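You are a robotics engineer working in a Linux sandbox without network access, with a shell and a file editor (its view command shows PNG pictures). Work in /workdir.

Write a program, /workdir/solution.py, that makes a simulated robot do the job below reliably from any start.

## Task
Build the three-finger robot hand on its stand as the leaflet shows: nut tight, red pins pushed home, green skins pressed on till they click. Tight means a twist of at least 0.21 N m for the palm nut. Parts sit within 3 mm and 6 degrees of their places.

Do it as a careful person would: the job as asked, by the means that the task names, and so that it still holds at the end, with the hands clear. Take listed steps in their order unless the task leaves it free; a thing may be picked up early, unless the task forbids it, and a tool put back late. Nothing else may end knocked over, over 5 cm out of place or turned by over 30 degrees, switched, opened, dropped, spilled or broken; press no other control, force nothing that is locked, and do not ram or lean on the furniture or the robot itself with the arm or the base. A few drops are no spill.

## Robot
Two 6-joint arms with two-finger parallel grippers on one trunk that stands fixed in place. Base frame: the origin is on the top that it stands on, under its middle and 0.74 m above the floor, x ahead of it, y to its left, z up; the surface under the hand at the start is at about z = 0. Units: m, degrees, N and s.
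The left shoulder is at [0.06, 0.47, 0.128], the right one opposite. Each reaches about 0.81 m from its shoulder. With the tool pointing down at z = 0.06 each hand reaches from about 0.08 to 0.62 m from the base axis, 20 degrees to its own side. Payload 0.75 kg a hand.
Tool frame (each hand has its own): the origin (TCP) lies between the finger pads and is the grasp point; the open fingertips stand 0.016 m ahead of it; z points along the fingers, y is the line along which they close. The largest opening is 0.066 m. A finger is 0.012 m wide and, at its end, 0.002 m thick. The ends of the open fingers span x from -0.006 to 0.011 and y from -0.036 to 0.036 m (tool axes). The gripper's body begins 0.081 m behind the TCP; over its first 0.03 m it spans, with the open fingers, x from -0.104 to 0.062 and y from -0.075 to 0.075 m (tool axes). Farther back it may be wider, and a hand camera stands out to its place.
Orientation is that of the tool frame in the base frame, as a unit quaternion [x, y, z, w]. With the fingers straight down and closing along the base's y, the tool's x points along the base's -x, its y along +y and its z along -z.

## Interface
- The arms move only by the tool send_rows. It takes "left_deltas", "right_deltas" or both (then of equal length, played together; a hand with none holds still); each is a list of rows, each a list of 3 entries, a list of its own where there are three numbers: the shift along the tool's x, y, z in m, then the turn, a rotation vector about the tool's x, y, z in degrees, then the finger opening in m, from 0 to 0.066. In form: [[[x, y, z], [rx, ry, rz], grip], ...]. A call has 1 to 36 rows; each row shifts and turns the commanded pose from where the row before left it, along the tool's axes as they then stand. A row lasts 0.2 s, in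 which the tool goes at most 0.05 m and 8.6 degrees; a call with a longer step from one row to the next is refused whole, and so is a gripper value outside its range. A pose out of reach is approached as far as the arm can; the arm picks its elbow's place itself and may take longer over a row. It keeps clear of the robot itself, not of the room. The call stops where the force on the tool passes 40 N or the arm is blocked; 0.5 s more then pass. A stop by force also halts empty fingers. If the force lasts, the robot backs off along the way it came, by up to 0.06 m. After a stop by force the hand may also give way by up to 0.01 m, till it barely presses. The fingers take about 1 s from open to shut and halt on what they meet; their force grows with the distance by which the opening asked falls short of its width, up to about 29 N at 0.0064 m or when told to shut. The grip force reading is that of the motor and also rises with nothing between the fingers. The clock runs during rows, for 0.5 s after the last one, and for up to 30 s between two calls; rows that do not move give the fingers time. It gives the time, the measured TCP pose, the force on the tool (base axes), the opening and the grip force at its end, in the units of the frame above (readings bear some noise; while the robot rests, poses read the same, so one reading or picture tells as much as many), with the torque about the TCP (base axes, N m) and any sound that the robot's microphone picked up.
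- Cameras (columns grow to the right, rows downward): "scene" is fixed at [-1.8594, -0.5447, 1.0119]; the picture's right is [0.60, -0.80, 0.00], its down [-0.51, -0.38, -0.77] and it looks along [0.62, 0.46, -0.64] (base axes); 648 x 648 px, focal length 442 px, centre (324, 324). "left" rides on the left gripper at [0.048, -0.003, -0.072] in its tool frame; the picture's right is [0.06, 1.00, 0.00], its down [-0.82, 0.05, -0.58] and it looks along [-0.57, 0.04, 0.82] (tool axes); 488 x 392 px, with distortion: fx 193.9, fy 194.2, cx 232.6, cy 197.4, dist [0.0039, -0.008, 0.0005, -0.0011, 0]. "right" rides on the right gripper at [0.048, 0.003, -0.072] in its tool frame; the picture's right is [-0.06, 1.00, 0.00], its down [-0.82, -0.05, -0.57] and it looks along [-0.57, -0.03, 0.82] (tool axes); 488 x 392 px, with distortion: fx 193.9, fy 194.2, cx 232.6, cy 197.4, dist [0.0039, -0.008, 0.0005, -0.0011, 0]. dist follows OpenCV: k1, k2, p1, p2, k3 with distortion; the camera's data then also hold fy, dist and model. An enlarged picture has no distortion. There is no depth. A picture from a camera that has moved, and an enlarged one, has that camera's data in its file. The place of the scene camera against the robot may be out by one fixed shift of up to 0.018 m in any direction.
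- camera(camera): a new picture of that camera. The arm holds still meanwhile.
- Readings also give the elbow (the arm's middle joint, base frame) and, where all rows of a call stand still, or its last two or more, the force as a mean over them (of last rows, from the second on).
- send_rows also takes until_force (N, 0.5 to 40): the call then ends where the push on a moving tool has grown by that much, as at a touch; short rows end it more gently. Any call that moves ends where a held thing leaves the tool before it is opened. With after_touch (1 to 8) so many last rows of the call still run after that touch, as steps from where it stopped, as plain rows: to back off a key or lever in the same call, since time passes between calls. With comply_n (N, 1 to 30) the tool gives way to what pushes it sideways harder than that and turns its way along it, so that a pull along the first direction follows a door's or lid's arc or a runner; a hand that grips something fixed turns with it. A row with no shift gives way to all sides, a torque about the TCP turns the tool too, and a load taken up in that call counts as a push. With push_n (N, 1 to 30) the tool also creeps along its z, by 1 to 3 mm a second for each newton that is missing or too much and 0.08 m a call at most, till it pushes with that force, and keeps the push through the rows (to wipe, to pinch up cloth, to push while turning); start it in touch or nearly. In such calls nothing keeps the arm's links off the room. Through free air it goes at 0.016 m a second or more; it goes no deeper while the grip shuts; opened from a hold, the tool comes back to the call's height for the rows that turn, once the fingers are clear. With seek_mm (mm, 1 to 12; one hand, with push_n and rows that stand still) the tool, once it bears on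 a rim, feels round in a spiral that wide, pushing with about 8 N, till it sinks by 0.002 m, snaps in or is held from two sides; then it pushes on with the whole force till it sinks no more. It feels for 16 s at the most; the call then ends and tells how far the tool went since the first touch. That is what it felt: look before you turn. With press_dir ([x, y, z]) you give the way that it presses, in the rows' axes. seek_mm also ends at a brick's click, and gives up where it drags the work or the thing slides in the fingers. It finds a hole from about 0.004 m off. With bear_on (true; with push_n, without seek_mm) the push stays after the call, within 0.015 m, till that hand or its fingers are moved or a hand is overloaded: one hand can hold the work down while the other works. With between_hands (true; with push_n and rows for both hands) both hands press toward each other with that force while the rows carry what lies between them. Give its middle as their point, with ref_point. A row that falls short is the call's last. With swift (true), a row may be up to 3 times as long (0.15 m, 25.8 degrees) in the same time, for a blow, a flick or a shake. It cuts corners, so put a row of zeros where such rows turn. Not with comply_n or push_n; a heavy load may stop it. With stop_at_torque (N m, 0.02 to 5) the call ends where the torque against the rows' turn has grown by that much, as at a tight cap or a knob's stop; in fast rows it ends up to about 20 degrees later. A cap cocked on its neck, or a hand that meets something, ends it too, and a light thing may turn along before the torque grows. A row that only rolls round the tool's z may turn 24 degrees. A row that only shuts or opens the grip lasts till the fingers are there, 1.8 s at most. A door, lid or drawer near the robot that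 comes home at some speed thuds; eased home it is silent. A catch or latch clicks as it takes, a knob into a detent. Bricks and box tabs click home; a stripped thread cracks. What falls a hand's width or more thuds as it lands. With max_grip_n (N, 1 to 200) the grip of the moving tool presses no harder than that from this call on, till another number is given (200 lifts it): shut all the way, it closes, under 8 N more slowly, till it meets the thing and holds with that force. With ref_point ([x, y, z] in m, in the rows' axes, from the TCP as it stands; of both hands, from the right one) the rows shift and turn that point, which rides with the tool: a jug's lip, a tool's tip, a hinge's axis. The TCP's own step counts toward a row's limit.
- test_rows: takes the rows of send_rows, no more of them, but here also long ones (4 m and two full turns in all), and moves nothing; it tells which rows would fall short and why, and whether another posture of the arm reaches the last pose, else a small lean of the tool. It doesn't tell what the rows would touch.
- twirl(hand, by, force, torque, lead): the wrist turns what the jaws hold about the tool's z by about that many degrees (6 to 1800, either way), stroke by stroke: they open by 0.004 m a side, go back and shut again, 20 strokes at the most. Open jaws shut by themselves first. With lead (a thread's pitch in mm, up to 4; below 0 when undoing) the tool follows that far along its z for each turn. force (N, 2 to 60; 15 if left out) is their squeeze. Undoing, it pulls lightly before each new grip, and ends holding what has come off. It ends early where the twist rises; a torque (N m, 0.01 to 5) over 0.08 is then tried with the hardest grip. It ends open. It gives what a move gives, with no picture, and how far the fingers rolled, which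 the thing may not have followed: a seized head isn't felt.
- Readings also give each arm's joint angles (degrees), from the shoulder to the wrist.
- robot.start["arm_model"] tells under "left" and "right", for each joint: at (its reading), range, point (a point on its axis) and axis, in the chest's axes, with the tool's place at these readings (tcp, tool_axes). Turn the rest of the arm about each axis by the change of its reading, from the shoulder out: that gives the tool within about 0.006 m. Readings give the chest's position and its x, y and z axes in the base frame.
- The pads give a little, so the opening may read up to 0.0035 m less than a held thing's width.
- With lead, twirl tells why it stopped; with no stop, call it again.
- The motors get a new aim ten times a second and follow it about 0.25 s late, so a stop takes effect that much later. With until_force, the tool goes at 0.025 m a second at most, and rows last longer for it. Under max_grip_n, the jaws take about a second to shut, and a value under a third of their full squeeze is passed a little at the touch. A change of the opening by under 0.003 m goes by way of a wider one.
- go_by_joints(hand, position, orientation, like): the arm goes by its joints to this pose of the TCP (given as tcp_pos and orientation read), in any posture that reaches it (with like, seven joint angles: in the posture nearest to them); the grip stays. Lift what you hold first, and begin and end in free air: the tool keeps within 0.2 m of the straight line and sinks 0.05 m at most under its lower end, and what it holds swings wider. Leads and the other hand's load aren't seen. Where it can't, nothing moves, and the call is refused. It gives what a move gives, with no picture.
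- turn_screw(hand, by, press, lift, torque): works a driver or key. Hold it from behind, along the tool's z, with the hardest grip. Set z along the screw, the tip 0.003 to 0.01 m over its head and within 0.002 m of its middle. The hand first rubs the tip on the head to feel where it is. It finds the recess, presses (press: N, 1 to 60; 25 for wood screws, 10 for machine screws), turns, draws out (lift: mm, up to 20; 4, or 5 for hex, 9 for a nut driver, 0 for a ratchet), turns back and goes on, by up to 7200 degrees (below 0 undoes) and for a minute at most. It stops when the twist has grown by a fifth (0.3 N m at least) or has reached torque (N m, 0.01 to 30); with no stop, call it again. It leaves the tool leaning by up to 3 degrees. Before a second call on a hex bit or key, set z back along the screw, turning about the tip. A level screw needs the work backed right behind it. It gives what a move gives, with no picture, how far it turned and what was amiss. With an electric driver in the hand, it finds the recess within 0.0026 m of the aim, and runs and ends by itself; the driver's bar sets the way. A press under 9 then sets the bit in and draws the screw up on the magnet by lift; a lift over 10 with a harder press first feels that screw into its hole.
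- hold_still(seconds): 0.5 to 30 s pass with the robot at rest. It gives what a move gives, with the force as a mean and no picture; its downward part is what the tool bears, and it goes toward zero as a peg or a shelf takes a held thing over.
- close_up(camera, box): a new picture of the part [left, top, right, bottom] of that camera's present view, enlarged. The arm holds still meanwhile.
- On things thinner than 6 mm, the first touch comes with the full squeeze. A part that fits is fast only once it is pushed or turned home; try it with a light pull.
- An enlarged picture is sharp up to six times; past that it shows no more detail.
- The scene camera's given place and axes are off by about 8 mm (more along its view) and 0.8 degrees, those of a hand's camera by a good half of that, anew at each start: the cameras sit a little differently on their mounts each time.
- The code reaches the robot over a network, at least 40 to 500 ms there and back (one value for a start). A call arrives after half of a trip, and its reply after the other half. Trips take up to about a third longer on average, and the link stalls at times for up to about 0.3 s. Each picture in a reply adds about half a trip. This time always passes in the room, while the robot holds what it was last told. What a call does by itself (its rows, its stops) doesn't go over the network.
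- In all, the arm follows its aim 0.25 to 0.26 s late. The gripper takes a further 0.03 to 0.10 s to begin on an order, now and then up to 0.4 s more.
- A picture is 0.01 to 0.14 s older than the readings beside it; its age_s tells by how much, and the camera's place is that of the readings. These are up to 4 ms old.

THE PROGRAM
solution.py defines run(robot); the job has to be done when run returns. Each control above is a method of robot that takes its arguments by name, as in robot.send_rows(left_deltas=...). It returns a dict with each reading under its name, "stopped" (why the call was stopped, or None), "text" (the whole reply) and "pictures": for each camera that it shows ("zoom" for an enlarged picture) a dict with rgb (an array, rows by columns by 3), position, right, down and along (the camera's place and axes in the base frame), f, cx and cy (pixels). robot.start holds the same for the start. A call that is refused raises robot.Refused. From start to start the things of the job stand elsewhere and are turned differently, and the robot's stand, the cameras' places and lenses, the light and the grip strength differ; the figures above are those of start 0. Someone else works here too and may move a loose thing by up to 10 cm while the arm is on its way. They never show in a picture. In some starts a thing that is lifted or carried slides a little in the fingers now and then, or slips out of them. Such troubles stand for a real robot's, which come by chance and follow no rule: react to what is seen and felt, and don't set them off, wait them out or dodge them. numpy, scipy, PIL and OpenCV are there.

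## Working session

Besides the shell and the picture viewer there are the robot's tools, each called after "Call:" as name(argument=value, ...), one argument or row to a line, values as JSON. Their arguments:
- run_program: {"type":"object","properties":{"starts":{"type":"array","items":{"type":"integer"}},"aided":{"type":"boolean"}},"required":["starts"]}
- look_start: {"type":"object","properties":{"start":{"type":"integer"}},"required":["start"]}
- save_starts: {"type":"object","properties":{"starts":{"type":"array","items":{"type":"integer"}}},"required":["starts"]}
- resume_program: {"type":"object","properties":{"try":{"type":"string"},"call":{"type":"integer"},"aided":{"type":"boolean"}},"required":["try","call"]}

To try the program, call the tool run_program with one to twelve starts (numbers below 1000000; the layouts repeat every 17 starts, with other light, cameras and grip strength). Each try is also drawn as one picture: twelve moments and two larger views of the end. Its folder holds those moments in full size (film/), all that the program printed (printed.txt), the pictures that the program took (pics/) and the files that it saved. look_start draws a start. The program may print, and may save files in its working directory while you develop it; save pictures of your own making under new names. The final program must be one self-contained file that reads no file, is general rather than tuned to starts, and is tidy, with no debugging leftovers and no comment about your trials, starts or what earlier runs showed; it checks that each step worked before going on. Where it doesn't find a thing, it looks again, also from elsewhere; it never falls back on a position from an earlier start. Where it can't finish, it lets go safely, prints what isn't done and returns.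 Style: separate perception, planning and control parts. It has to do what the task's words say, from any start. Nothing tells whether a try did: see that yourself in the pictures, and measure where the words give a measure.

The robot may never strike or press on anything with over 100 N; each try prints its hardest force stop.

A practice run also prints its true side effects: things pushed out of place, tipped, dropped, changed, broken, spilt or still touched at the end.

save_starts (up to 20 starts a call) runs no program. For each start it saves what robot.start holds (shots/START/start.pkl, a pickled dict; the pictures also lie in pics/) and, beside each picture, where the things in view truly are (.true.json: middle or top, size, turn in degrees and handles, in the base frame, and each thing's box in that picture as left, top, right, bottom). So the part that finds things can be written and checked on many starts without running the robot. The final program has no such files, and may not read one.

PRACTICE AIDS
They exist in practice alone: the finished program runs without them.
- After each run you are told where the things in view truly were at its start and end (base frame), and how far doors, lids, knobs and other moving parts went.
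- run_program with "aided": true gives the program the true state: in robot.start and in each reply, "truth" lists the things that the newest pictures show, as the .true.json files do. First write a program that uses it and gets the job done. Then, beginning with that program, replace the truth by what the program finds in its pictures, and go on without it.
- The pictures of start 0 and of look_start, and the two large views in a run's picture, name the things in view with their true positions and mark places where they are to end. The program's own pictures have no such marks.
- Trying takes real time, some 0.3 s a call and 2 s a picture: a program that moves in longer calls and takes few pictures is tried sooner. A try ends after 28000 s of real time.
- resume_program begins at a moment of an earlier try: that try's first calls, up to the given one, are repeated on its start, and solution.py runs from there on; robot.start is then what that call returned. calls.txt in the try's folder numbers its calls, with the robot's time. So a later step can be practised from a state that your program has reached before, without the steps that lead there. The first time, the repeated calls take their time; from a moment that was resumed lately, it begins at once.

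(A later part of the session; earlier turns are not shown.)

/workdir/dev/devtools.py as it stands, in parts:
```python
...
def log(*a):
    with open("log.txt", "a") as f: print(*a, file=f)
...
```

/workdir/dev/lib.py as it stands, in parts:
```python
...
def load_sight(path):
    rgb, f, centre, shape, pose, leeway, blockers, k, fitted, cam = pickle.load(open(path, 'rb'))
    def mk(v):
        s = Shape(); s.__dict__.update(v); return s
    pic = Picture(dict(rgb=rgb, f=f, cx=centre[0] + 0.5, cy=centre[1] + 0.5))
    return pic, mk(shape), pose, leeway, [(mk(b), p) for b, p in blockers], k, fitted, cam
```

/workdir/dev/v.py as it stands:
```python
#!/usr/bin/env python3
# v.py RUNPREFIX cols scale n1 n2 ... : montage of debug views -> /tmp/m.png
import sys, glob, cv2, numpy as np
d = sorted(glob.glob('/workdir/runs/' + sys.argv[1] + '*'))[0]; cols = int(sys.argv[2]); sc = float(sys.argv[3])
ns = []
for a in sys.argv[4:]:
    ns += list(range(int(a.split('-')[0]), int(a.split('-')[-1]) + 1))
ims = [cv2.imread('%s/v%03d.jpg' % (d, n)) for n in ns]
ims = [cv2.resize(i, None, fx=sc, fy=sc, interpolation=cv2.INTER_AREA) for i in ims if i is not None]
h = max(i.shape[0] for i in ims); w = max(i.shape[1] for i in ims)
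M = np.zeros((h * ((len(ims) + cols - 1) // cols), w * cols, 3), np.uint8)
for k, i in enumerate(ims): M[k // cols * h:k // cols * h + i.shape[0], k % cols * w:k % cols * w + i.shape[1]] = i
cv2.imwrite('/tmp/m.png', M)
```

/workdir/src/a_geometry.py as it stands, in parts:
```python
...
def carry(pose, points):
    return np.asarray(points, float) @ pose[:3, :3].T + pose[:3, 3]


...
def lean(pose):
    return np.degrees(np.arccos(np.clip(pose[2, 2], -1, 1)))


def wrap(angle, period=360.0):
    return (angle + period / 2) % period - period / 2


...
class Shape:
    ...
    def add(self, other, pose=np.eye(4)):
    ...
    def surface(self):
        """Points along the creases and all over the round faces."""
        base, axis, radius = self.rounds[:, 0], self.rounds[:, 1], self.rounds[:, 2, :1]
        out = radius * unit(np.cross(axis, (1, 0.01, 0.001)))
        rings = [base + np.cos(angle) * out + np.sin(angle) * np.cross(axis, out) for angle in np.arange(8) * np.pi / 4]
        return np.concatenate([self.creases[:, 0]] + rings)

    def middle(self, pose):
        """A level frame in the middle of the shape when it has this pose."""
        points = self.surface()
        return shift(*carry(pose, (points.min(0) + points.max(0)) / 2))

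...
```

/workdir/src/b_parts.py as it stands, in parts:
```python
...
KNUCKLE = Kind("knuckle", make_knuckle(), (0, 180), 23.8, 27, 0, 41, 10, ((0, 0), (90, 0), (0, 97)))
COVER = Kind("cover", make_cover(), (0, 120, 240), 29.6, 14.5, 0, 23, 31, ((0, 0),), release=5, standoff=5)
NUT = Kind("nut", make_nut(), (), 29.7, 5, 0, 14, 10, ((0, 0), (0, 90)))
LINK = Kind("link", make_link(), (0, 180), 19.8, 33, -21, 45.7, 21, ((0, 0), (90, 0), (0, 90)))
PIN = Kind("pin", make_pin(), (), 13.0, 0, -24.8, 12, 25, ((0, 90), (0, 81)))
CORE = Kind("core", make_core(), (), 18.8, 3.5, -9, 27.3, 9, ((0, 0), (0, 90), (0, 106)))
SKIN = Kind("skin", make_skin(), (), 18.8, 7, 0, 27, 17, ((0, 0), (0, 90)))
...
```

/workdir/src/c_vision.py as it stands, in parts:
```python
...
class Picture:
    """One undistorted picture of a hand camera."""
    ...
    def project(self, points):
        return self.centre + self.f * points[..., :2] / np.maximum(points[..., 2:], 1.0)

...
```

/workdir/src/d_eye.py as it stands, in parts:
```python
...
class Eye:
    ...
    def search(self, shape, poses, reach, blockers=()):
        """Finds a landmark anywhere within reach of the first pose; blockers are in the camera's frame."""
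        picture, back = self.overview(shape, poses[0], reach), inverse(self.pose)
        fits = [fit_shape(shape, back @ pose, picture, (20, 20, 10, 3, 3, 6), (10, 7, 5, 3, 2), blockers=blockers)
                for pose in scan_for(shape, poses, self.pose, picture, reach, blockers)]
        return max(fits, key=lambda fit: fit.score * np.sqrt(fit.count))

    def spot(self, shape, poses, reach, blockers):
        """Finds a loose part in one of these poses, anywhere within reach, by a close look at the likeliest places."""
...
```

```bash
cd /workdir && ls runs/027_start130 | grep -v -E '^(v|s)[0-9]{3}' ; grep -E "core" runs/027_start130/truth.txt | awk '{$1="";$2="";print}' | sed 's/  */ /g' | sed -n 1,400p | awk '{k=$4" "$5" "$6" "$7; if(!(k in s)){s[k]=1; print}}' | head -30; grep END runs/027_start130/log.txt | head -30
```

```text
calls.txt
film
film.png
log.txt
pics
printed.txt
solution.py
truth.txt
 v001 sensor core [ 95. -202. 26.] -92.0 0
 v004 sensor core [ 93. -264. 26.] -92.0 0
 v004 sensor core [ 91. -326. 26.] -92.0 0
 v058 sensor core [ 95. -203. 26.] -92.0 0
 v058 sensor core [ 93. -265. 26.] -92.0 0
 v058 sensor core [ 91. -327. 26.] -92.0 0
 v111 sensor core [ 90. -327. 26.] -92.0 0
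 v119 sensor core [ 92. -265. 26.] -92.0 0
 v122 sensor core [ 94. -203. 26.] -92.0 0
 v128 sensor core [ 94. -202. 26.] -92.0 0
 v128 sensor core [ 91. -264. 26.] -91.0 0
 v128 sensor core [ 90. -326. 26.] -91.0 0
 v131 sensor core [ 93. -202. 26.] -92.0 0
 v134 sensor core [ 93. -201. 26.] -92.0 0
 v134 sensor core [ 91. -263. 26.] -91.0 0
 v134 sensor core [ 90. -325. 26.] -91.0 0
END palm stand [148. -42.  42.] -63.0 0
END palm cover [134. 243.  19.] 20.0 0
END knuckle [ 41. 288.  28.] -100.0 0
END finger link [ 256. -205.   12.] 179.0 92
END hinge pin [ 146. -202.   14.] -91.0 90
END sensor core [  92. -201.   26.] -92.0 0
END knuckle [ 30. 223.  28.] -100.0 0
END finger link [ 202. -265.   42.] -91.0 0
END hinge pin [ 145. -264.   14.] -91.0 90
END sensor core [  90. -263.   26.] -91.0 0
END knuckle [ 19. 158.  28.] -100.0 0
END finger link [ 201. -327.   42.] -91.0 0
END hinge pin [ 145. -325.   13.] -91.0 90
END sensor core [  89. -325.   26.] -91.0 0
END fingertip skin [  47. -200.   20.] -91.0 0
END fingertip skin [  46. -262.   20.] -91.0 0
```

```bash
cd /workdir && python3 dev/v.py 027_start130 3 0.7 58 61 62 69 70 89
```

```text
(no output)
```

View /tmp/m.png

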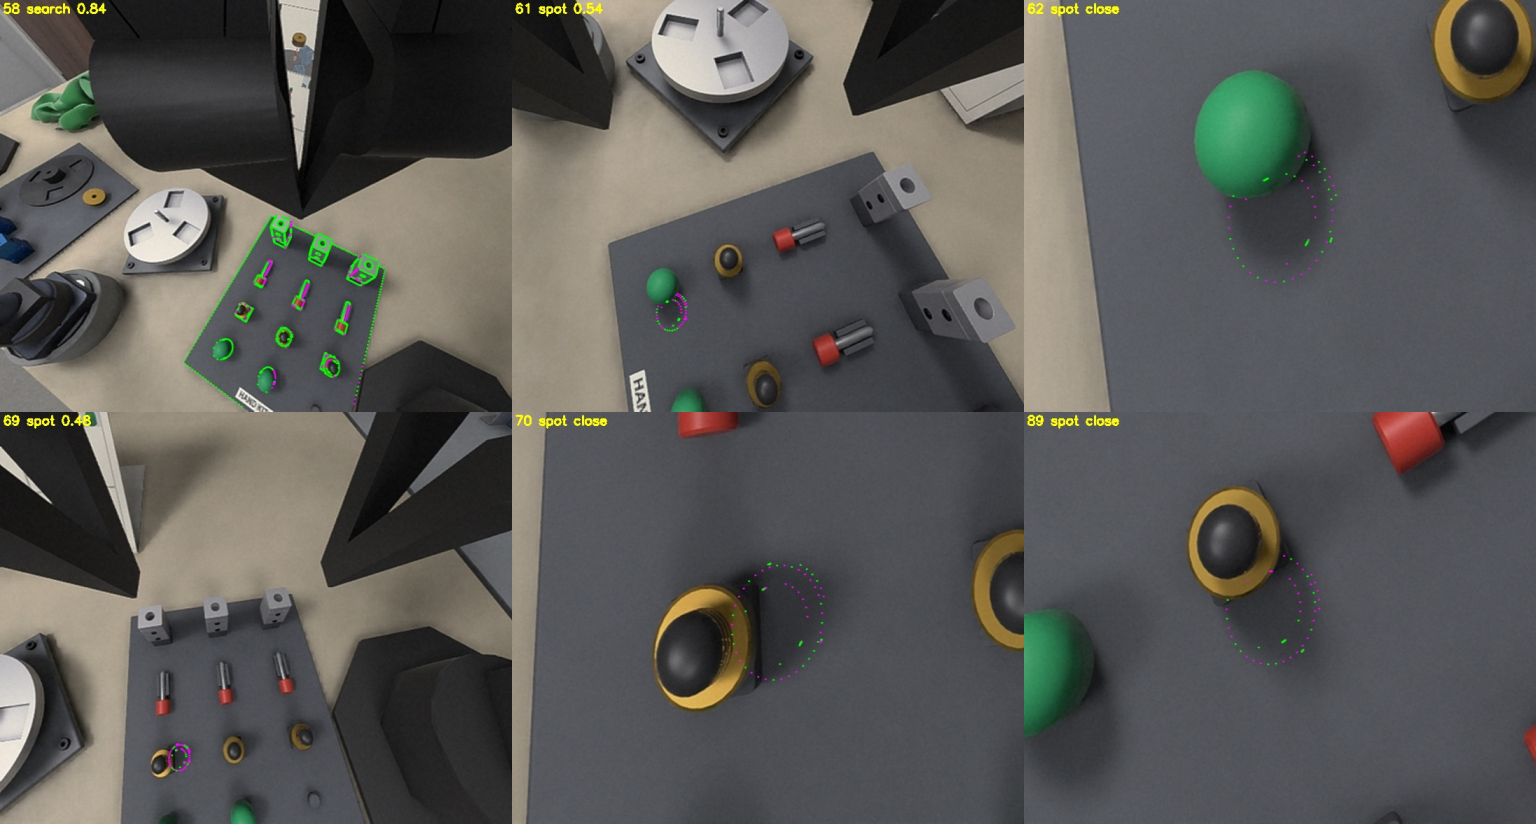

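```bash
cd /workdir && for s in 131 133 138 139 134 136 140; do echo == $s; grep -E "^(DROP|  TRUE|SPOT|RESULT)" runs/027_start$s/log.txt | awk '/^DROP/{buf=""} {buf=buf"\n"$0} /^RESULT.*FAIL/{print buf}' | sed 's/  */ /g' | cut -c1-110 | awk '/^SPOT/{n++; if(n>4) next} /^DROP/{n=0} {print}'; done
```

```text
== 131

DROP skin h 37 tilt 20
 TRUE fingertip skin [ 59. -293. 17.] 11.0 90
SPOT v045 score 0.94 n 64 [ 65.37 -290.46 18.33] lean 90 looks 2 5.0s
RESULT skin FAIL 54s ['no grasp is within reach', 'no grasp is within reach', 'no grasp is within reach', 'no 

DROP core h 32 tilt 18
 TRUE sensor core [ 140. -207. 20.] -104.0 125
SPOT v051 score 0.65 n 135 [ 146.25 -204.24 20.16] lean 120 looks 4 11.4s
SPOT v053 score 0.57 n 54 [ 86.01 -214.81 24.9 ] lean 0 looks 4 10.9s
SPOT v055 score 0.70 n 136 [ 146.35 -204.83 20.89] lean 121 looks 4 14.3s
RESULT core FAIL 96s ['no grasp is within reach', 'no grasp is within reach', 'no grasp is within reach', 'no 
== 133

DROP core h 44 tilt 0
 TRUE sensor core [ 88. -236. 17.] 91.0 109
SPOT v066 score 0.60 n 142 [ 88.62 -237.78 18.82] lean 107 looks 4 15.3s
SPOT v068 score 0.66 n 142 [ 88.31 -237.96 15.84] lean 106 looks 4 13.4s
SPOT v070 score 0.62 n 146 [ 88.88 -236.9 19.06] lean 106 looks 4 16.3s
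SPOT v072 score 0.65 n 146 [ 88.9 -236.93 17.57] lean 108 looks 4 16.2s
RESULT core FAIL 132s ['no grasp is within reach', 'no grasp is within reach', 'no grasp is within reach', 'no
== 138

DROP skin h 48 tilt 24
 TRUE fingertip skin [ 69. -206. 20.] -94.0 0
 TRUE fingertip skin [ 74. -230. 17.] 48.0 90
 TRUE fingertip skin [ 61. -329. 20.] -94.0 0
SPOT v040 score 0.86 n 81 [ 66.19 -230.98 18.79] lean 90 looks 3 5.6s
RESULT skin FAIL 133s ['a move was stopped: stopped in row 6 (ri', 'a move was stopped: stopped in row 4 (ri',

DROP core h 29 tilt 13
 TRUE sensor core [ 111. -288. 21.] 98.0 130
SPOT v051 score 0.56 n 67 [ 106.85 -296.2 22.34] lean 4 looks 4 15.0s
SPOT v053 score 0.51 n 137 [ 105.21 -289.47 20.18] lean 121 looks 4 13.7s
SPOT v055 score 0.54 n 54 [ 60.18 -338.47 21.12] lean 6 looks 4 14.9s
SPOT v057 score 0.52 n 79 [ 107.27 -301.44 18.78] lean 0 looks 4 15.3s
RESULT core FAIL 436s ['it is nowhere to be seen', '', '', 'it is nowhere to be seen', '', '']
== 139

DROP core h 42 tilt 17
 TRUE sensor core [ 95. -204. 26.] -90.0 0
 TRUE sensor core [ 94. -266. 26.] -90.0 0
 TRUE sensor core [ 125. -359. 17.] 95.0 105
SPOT v049 score 0.64 n 142 [ 129.04 -357.8 17.32] lean 106 looks 4 12.2s
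SPOT v051 score 0.65 n 140 [ 128.91 -357.52 17.38] lean 106 looks 4 11.0s
SPOT v053 score 0.46 n 81 [ 41.73 -267.28 14.95] lean 106 looks 4 13.9s
SPOT v055 score 0.50 n 61 [ 100.8 -276.18 26.09] lean 0 looks 4 14.7s
RESULT core FAIL 409s ['it is nowhere to be seen', '', '', 'it is nowhere to be seen', '', '']

DROP link h 42 tilt 12
 TRUE finger link [ 206. -204. 42.] -90.0 0
 TRUE finger link [ 206. -266. 42.] -90.0 0
 TRUE finger link [ 251. -357. 14.] 67.0 90
SPOT v101 score 0.51 n 145 [ 252.55 -352.96 44.39] lean 4 looks 4 12.4s
SPOT v103 score 0.53 n 135 [ 252.7 -351.46 38.57] lean 6 looks 4 9.5s
SPOT v105 score 0.49 n 118 [ 134.16 -362.8 40.73] lean 2 looks 4 14.0s
SPOT v107 score 0.42 n 153 [ 237.03 -344.51 44.9 ] lean 3 looks 4 16.1s
RESULT link FAIL 409s ['it is nowhere to be seen', '', '', 'it is nowhere to be seen', '', '']
== 134

DROP nut h 32 tilt 15
 TRUE palm nut [135. 138. 17.] -84.0 27
SPOT v018 score 0.46 n 106 [132.67 35.4 19.21] lean 80 looks 4 8.8s
SPOT v020 score 0.61 n 122 [117.54 23.74 21.94] lean 94 looks 4 7.4s
SPOT v022 score 0.60 n 121 [121.89 32.56 20.43] lean 90 looks 4 7.5s
SPOT v024 score 0.47 n 72 [160.13 246.96 22.26] lean 90 looks 4 6.3s
RESULT nut FAIL 124s ['no grasp is within reach', 'no grasp is within reach', 'no grasp is within reach', 'no 

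DROP link h 53 tilt 28
 TRUE finger link [ 223. -141. 12.] 72.0 92
 TRUE finger link [ 210. -261. 42.] -90.0 0
 TRUE finger link [ 210. -323. 42.] -90.0 0
SPOT v083 score 0.76 n 144 [ 223.64 -142.5 6.33] lean 91 looks 4 11.0s
SPOT v093 score 0.57 n 90 [ 215.98 -244.17 32.97] lean 0 looks 4 12.9s
SPOT v095 score 0.54 n 106 [ 215.48 -246.05 30.91] lean 1 looks 4 11.1s
SPOT v097 score 0.56 n 72 [ 215.26 -263. 38.74] lean 1 looks 4 11.6s
RESULT link FAIL 565s ['it is not in its place', 'it is nowhere to be seen', '', '', 'it is nowhere to be seen
== 136

DROP core h 48 tilt 15
 TRUE sensor core [ 67. -256. 20.] -100.0 124
SPOT v060 score 0.67 n 135 [ 63.07 -259.81 20.74] lean 120 looks 4 14.5s
RESULT core FAIL 48s ['no grasp is within reach', 'no grasp is within reach', 'no grasp is within reach', 'no 

DROP pin h 36 tilt 14
 TRUE hinge pin [ 138. -265. 17.] -97.0 101
 TRUE hinge pin [ 140. -324. 14.] -92.0 90
SPOT v066 score 0.58 n 107 [ 108.98 -266.05 13.7 ] lean 79 looks 4 15.7s
SPOT v068 score 0.61 n 109 [ 108.88 -266.03 13.15] lean 79 looks 4 17.3s
SPOT v070 score 0.58 n 109 [ 109.72 -263.97 13.19] lean 81 looks 4 16.2s
SPOT v072 score 0.52 n 126 [ 133.6 -268.98 14.34] lean 96 looks 4 15.0s
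RESULT pin FAIL 469s ['it is nowhere to be seen', '', '', 'it is nowhere to be seen', '', '']
== 140

DROP core h 54 tilt 19
 TRUE sensor core [ 73. -143. 10.] -92.0 105
SPOT v086 score 0.79 n 143 [ 64.22 -141.63 11.13] lean 106 looks 2 12.1s
RESULT core FAIL 47s ['no grasp is within reach', 'no grasp is within reach', 'no grasp is within reach', 'no 

DROP link h 43 tilt 26
 TRUE finger link [ 179. -204. 42.] -89.0 0
 TRUE finger link [ 180. -266. 42.] -89.0 0
 TRUE finger link [ 203. -380. 12.] -84.0 92
SPOT v139 score 0.71 n 253 [ 196.38 -376.71 12.99] lean 93 looks 4 16.9s
RESULT link FAIL 52s ['no grasp is within reach', 'no grasp is within reach', 'no grasp is within reach', 'no 
```

```bash
cd /workdir && python3 - <<'EOF'
import cv2, numpy as np
it=[(138,51),(138,54),(139,50),(134,18),(136,66),(136,67),(139,101),(139,103),(134,93)]
ims=[cv2.resize(cv2.imread('runs/027_start%d/v%03d.jpg'%k),None,fx=.68,fy=.68,interpolation=cv2.INTER_AREA) for k in it]
h,w=ims[0].shape[:2]
ims=[cv2.resize(i,(w,h)) for i in ims]
cv2.imwrite('/tmp/m.png',np.vstack([np.hstack(ims[i:i+3]) for i in (0,3,6)]))
EOF
```

```text
(no output)
```

View /tmp/m.png

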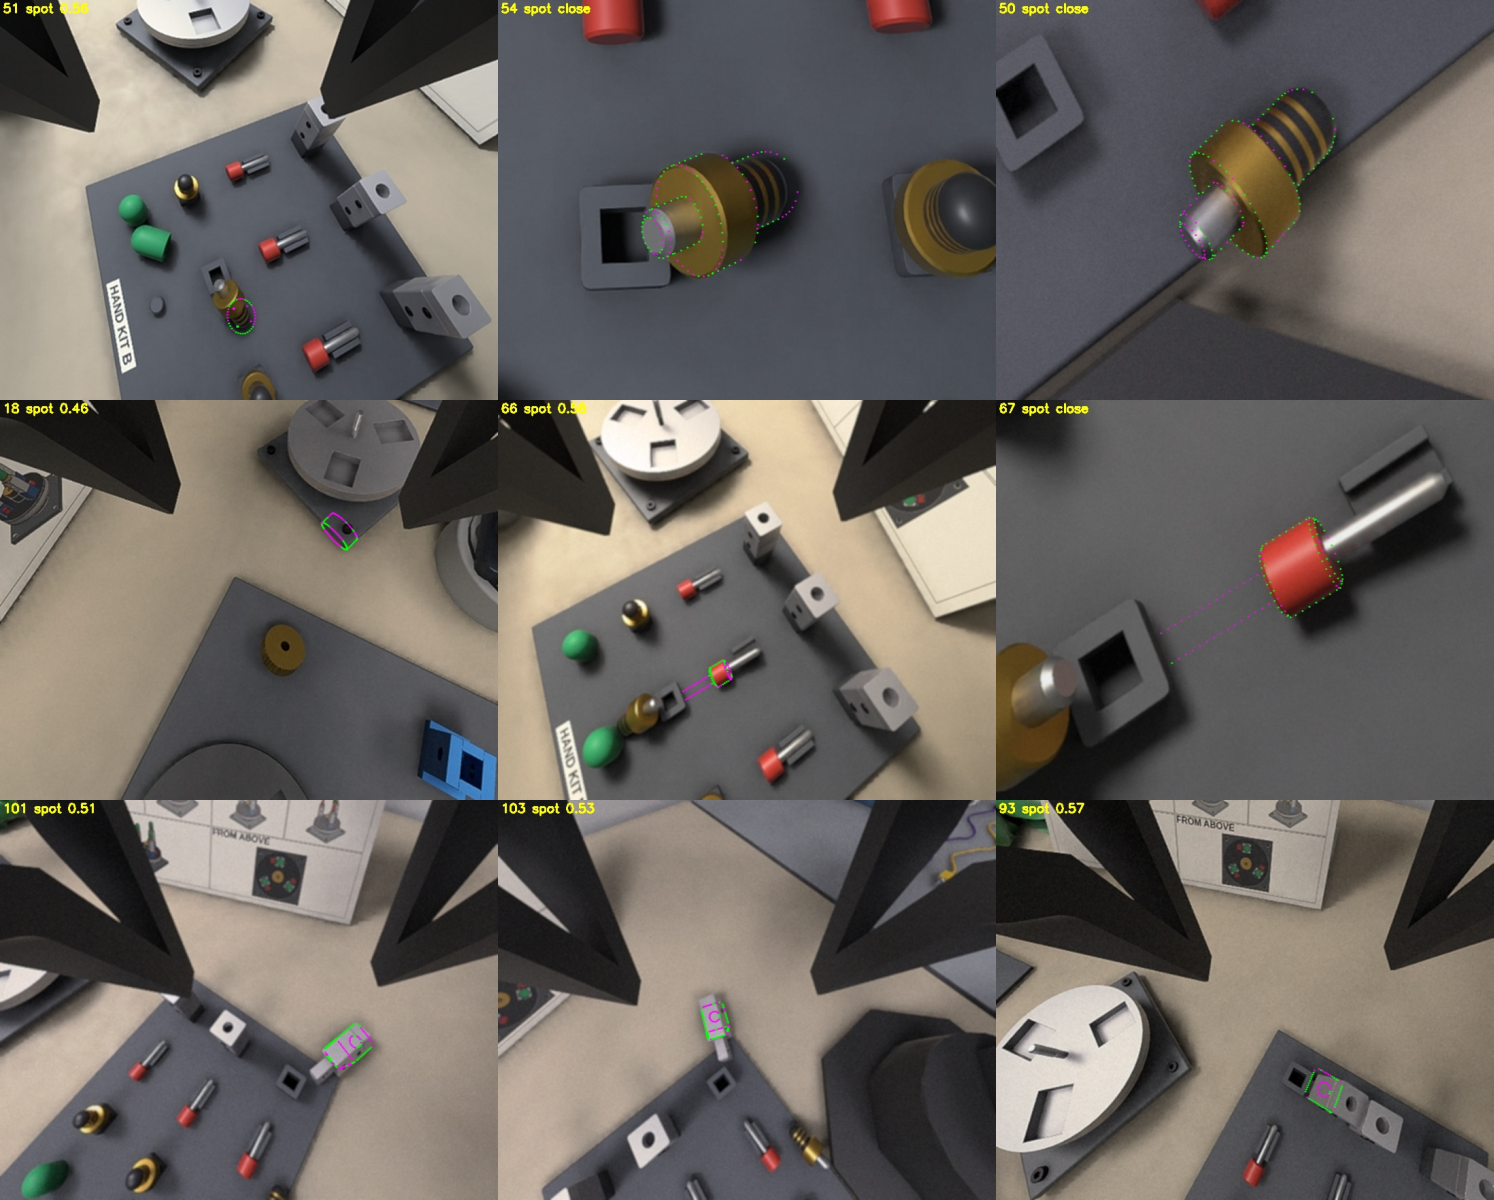

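```bash
cd /workdir && cat > dev/spottest.py <<'EOF'
import sys, re, time; sys.path.insert(0,'/workdir/dev')
from lib import *
KINDS = {k.name: k for k in (KNUCKLE, COVER, NUT, LINK, PIN, CORE, SKIN)}
def cases(run='027'):
    out=[]
    for d in sorted(glob.glob('/workdir/runs/%s_start*'%run)):
        kind=None
        for l in open(d+'/log.txt'):
            if l.startswith('DROP'): kind=l.split()[1]; tr=[]; n=0; done=False
            elif l.startswith('  TRUE'):
                m=re.search(r'\[(.*)\] (\S+) (\S+)',l); tr.append((np.array(m.group(1).split(),float),float(m.group(3))))
            elif l.startswith('HOLD') or l.startswith('RESULT'): done=True
            elif l.startswith('SPOT') and kind and not done and n<3:
                n+=1; out.append((d,int(l.split()[1][1:]),kind,list(tr),float(l.split()[3])))
    return out
class FakeEye(Eye):
    def __init__(self, wide, closes, cam): self.wide,self.closes,self.cam=wide,closes,cam; self.used=[]
    @property
    def pose(self): return self.cam
    def overview(self,*a): return self.wide
    def take(self, points, margin=6.0, detail=12.0):
        mid=points.mean(0)
        for c in self.closes:
            px=c.project(mid)
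            if (np.abs(px-c.size/2)<c.size*0.22).all(): self.used.append(c); return c
        w=self.wide; k=self.closes[0].f/w.f; px=w.project(mid)
        M=np.array([[k,0,244-k*px[0]],[0,k,196-k*px[1]]])
        rgb=cv2.warpAffine(w.rgb,M,(488,392),flags=cv2.INTER_CUBIC,borderMode=cv2.BORDER_REPLICATE).astype(float)
        rgb=np.clip(rgb+np.random.default_rng(0).normal(0,1.0,rgb.shape),0,255).astype(np.uint8)
        cen=M@np.r_[w.centre,1]
        p=Picture(dict(rgb=rgb,f=w.f*k,cx=cen[0]+.5,cy=cen[1]+.5)); p.grain=self.closes[0].grain; p.fake=True
        self.used.append(p); return p
def load_case(c):
    d,n,kind,tr,old=c
    pic,shape,poses,reach,blockers,k,fitted,cam=load_sight('%s/s%03d.pkl'%(d,n))
    closes=[Picture(dict(rgb=r,f=f,cx=ce[0]+.5,cy=ce[1]+.5)) for r,f,ce in k['close']]
    K=KINDS[kind]
    base=shape.middle(poses[0]); h=carry(poses[0],shape.surface())[:,2].min()
    return FakeEye(pic,closes,cam),K,np.array([*base[:2,3],h]),reach,blockers
def run_case(c):
    eye,K,place,reach,blockers=load_case(c); t=time.process_time()
    fit=eye.spot(K,place,reach,blockers)
    P=eye.cam@fit.pose; mid=K.shape.middle(P)[:3,3]
    errs=[(np.linalg.norm(mid-p),abs(lean(P)-t_),p,t_) for p,t_ in c[3]]
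    e=min(errs,key=lambda x:x[0]) if errs else (99,99,None,None)
    good=e[0]<13 and (e[1]<16 or (K in (NUT,) and 180-e[1]<16))
    return '%s v%03d %-7s old %.2f new %.2f n%3d %s lean %3.0f  d%3.0f truelean %s looks %d%s %4.1fs'%(c[0][-3:],c[1],c[2],c[4],fit.score,fit.count,'GOOD' if good else 'bad ',lean(P),e[0],e[3],len(eye.used),'f' if any(getattr(u,'fake',0) for u in eye.used) else ' ',time.process_time()-t)
if __name__=='__main__':
    from multiprocessing import Pool
    cs=[c for c in cases() if len(sys.argv)<2 or c[2] in sys.argv[1:] or c[0][-3:]+':%d'%c[1] in sys.argv[1:]]
    cs.sort(key=lambda c:c[2])
    with Pool(2) as p:
        for r in p.imap(run_case,cs): print(r,flush=True)
EOF
cat > /tmp/hue.py <<'EOF'
import sys; sys.path.insert(0,'/workdir/dev')
from spottest import *
cs=cases(); print(len(cs), {k:sum(c[2]==k for c in cs) for k in KINDS})
seen=set()
for c in cs:
    key=(c[0],c[2] in ('nut','knuckle','cover'))
    if key in seen: continue
    seen.add(key)
    eye,K,place,reach,bl=load_case(c)
    hsv=cv2.cvtColor(cv2.GaussianBlur(eye.wide.rgb,(0,0),1),cv2.COLOR_RGB2HSV_FULL).reshape(-1,3).astype(float)
    h,s,v=hsv[:,0]*360/256,hsv[:,1]/255,hsv[:,2]
    o=[]
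    for name,h0 in (('red',2),('gold',40),('green',145),('blue',212)):
        m=(np.abs(wrap(h-h0))<(15 if name in('red','gold') else 35))&(s>0.48)&(v>40)
        if m.sum()>30: o.append('%s n%d h%.0f±%.0f s%.2f v%.0f'%(name,m.sum(),h0+np.median(wrap(h[m]-h0)),wrap(h[m]-h0).std(),np.median(s[m]),np.median(v[m])))
    b=(np.abs(wrap(h-35))<20)&(v>90)
    print(c[0][-3:],'L' if key[1] else 'R','bench s%.2f/%.2f'%(np.median(s[b]),np.percentile(s[b],90)),' | '.join(o))
EOF
python3 /tmp/hue.py
```

```text
129 {'knuckle': 12, 'cover': 12, 'nut': 27, 'link': 20, 'pin': 18, 'core': 29, 'skin': 11}
130 L bench s0.17/0.20 gold n472 h41±1 s0.65 v95 | blue n3290 h212±3 s0.70 v100
130 R bench s0.16/0.17 red n767 h3±1 s0.65 v133 | gold n744 h39±2 s0.60 v79 | green n1628 h146±2 s0.61 v130
131 L bench s0.15/0.22 red n44 h3±1 s0.59 v148 | gold n689 h41±1 s0.64 v127 | green n82 h146±1 s0.62 v96 | blue n3974 h211±4 s0.67 v174
131 R bench s0.22/0.23 red n1094 h4±1 s0.71 v106 | gold n844 h39±2 s0.65 v64 | green n2833 h145±1 s0.64 v96
132 L bench s0.26/0.28 gold n790 h38±1 s0.68 v117 | green n36 h141±1 s0.62 v64 | blue n2378 h211±2 s0.65 v100
132 R bench s0.13/0.23 red n1225 h4±1 s0.69 v129 | gold n1155 h39±1 s0.62 v75 | green n2255 h143±1 s0.62 v116
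133 L bench s0.20/0.22 gold n1054 h39±1 s0.63 v160 | blue n3396 h212±3 s0.67 v139
133 R bench s0.20/0.22 red n1060 h4±1 s0.66 v186 | gold n934 h39±2 s0.59 v108 | green n2499 h145±1 s0.60 v170
134 L bench s0.17/0.22 blue n2815 h212±3 s0.71 v78
134 R bench s0.19/0.20 red n1008 h4±1 s0.69 v128 | gold n916 h39±2 s0.62 v70 | green n1768 h145±1 s0.62 v121
135 L bench s0.20/0.22 gold n486 h39±1 s0.65 v118 | green n2230 h131±1 s0.50 v127 | blue n4127 h211±3 s0.67 v106
135 R bench s0.19/0.20 red n894 h3±1 s0.65 v181 | gold n852 h38±1 s0.57 v122 | green n1237 h146±1 s0.60 v159
136 L bench s0.24/0.29 gold n677 h38±1 s0.68 v123 | blue n3764 h210±6 s0.64 v126
136 R bench s0.23/0.25 red n908 h4±1 s0.67 v159 | gold n836 h39±2 s0.62 v91 | green n2099 h143±1 s0.61 v142
137 L bench s0.22/0.24 gold n689 h39±1 s0.65 v127 | blue n4409 h212±3 s0.67 v113
137 R bench s0.25/0.26 red n1048 h4±1 s0.70 v151 | gold n987 h38±2 s0.63 v85 | green n1716 h142±1 s0.59 v145
138 L bench s0.15/0.16 gold n396 h41±1 s0.62 v96 | green n86 h150±2 s0.60 v102 | blue n2898 h214±4 s0.72 v98
138 R bench s0.14/0.15 red n1238 h3±2 s0.64 v142 | gold n922 h41±2 s0.58 v80 | green n1784 h149±1 s0.63 v136
139 L bench s0.18/0.20 red n49 h1±1 s0.56 v164 | gold n1072 h39±1 s0.62 v175 | green n205 h148±1 s0.60 v107 | blue n2538 h214±3 s0.67 v151
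139 R bench s0.16/0.17 red n1156 h1±2 s0.65 v163 | gold n965 h38±2 s0.58 v93 | green n1813 h149±1 s0.61 v150
140 L bench s0.29/0.30 gold n760 h37±1 s0.69 v119 | blue n3117 h211±3 s0.65 v101
140 R bench s0.19/0.21 red n1009 h4±1 s0.67 v137 | gold n825 h39±2 s0.61 v76 | green n1507 h145±1 s0.61 v125
141 L bench s0.21/0.23 gold n442 h39±1 s0.65 v123 | blue n3652 h211±4 s0.66 v136
141 R bench s0.27/0.27 red n1020 h4±1 s0.69 v162 | gold n936 h37±1 s0.63 v92 | green n1476 h142±2 s0.59 v140
```

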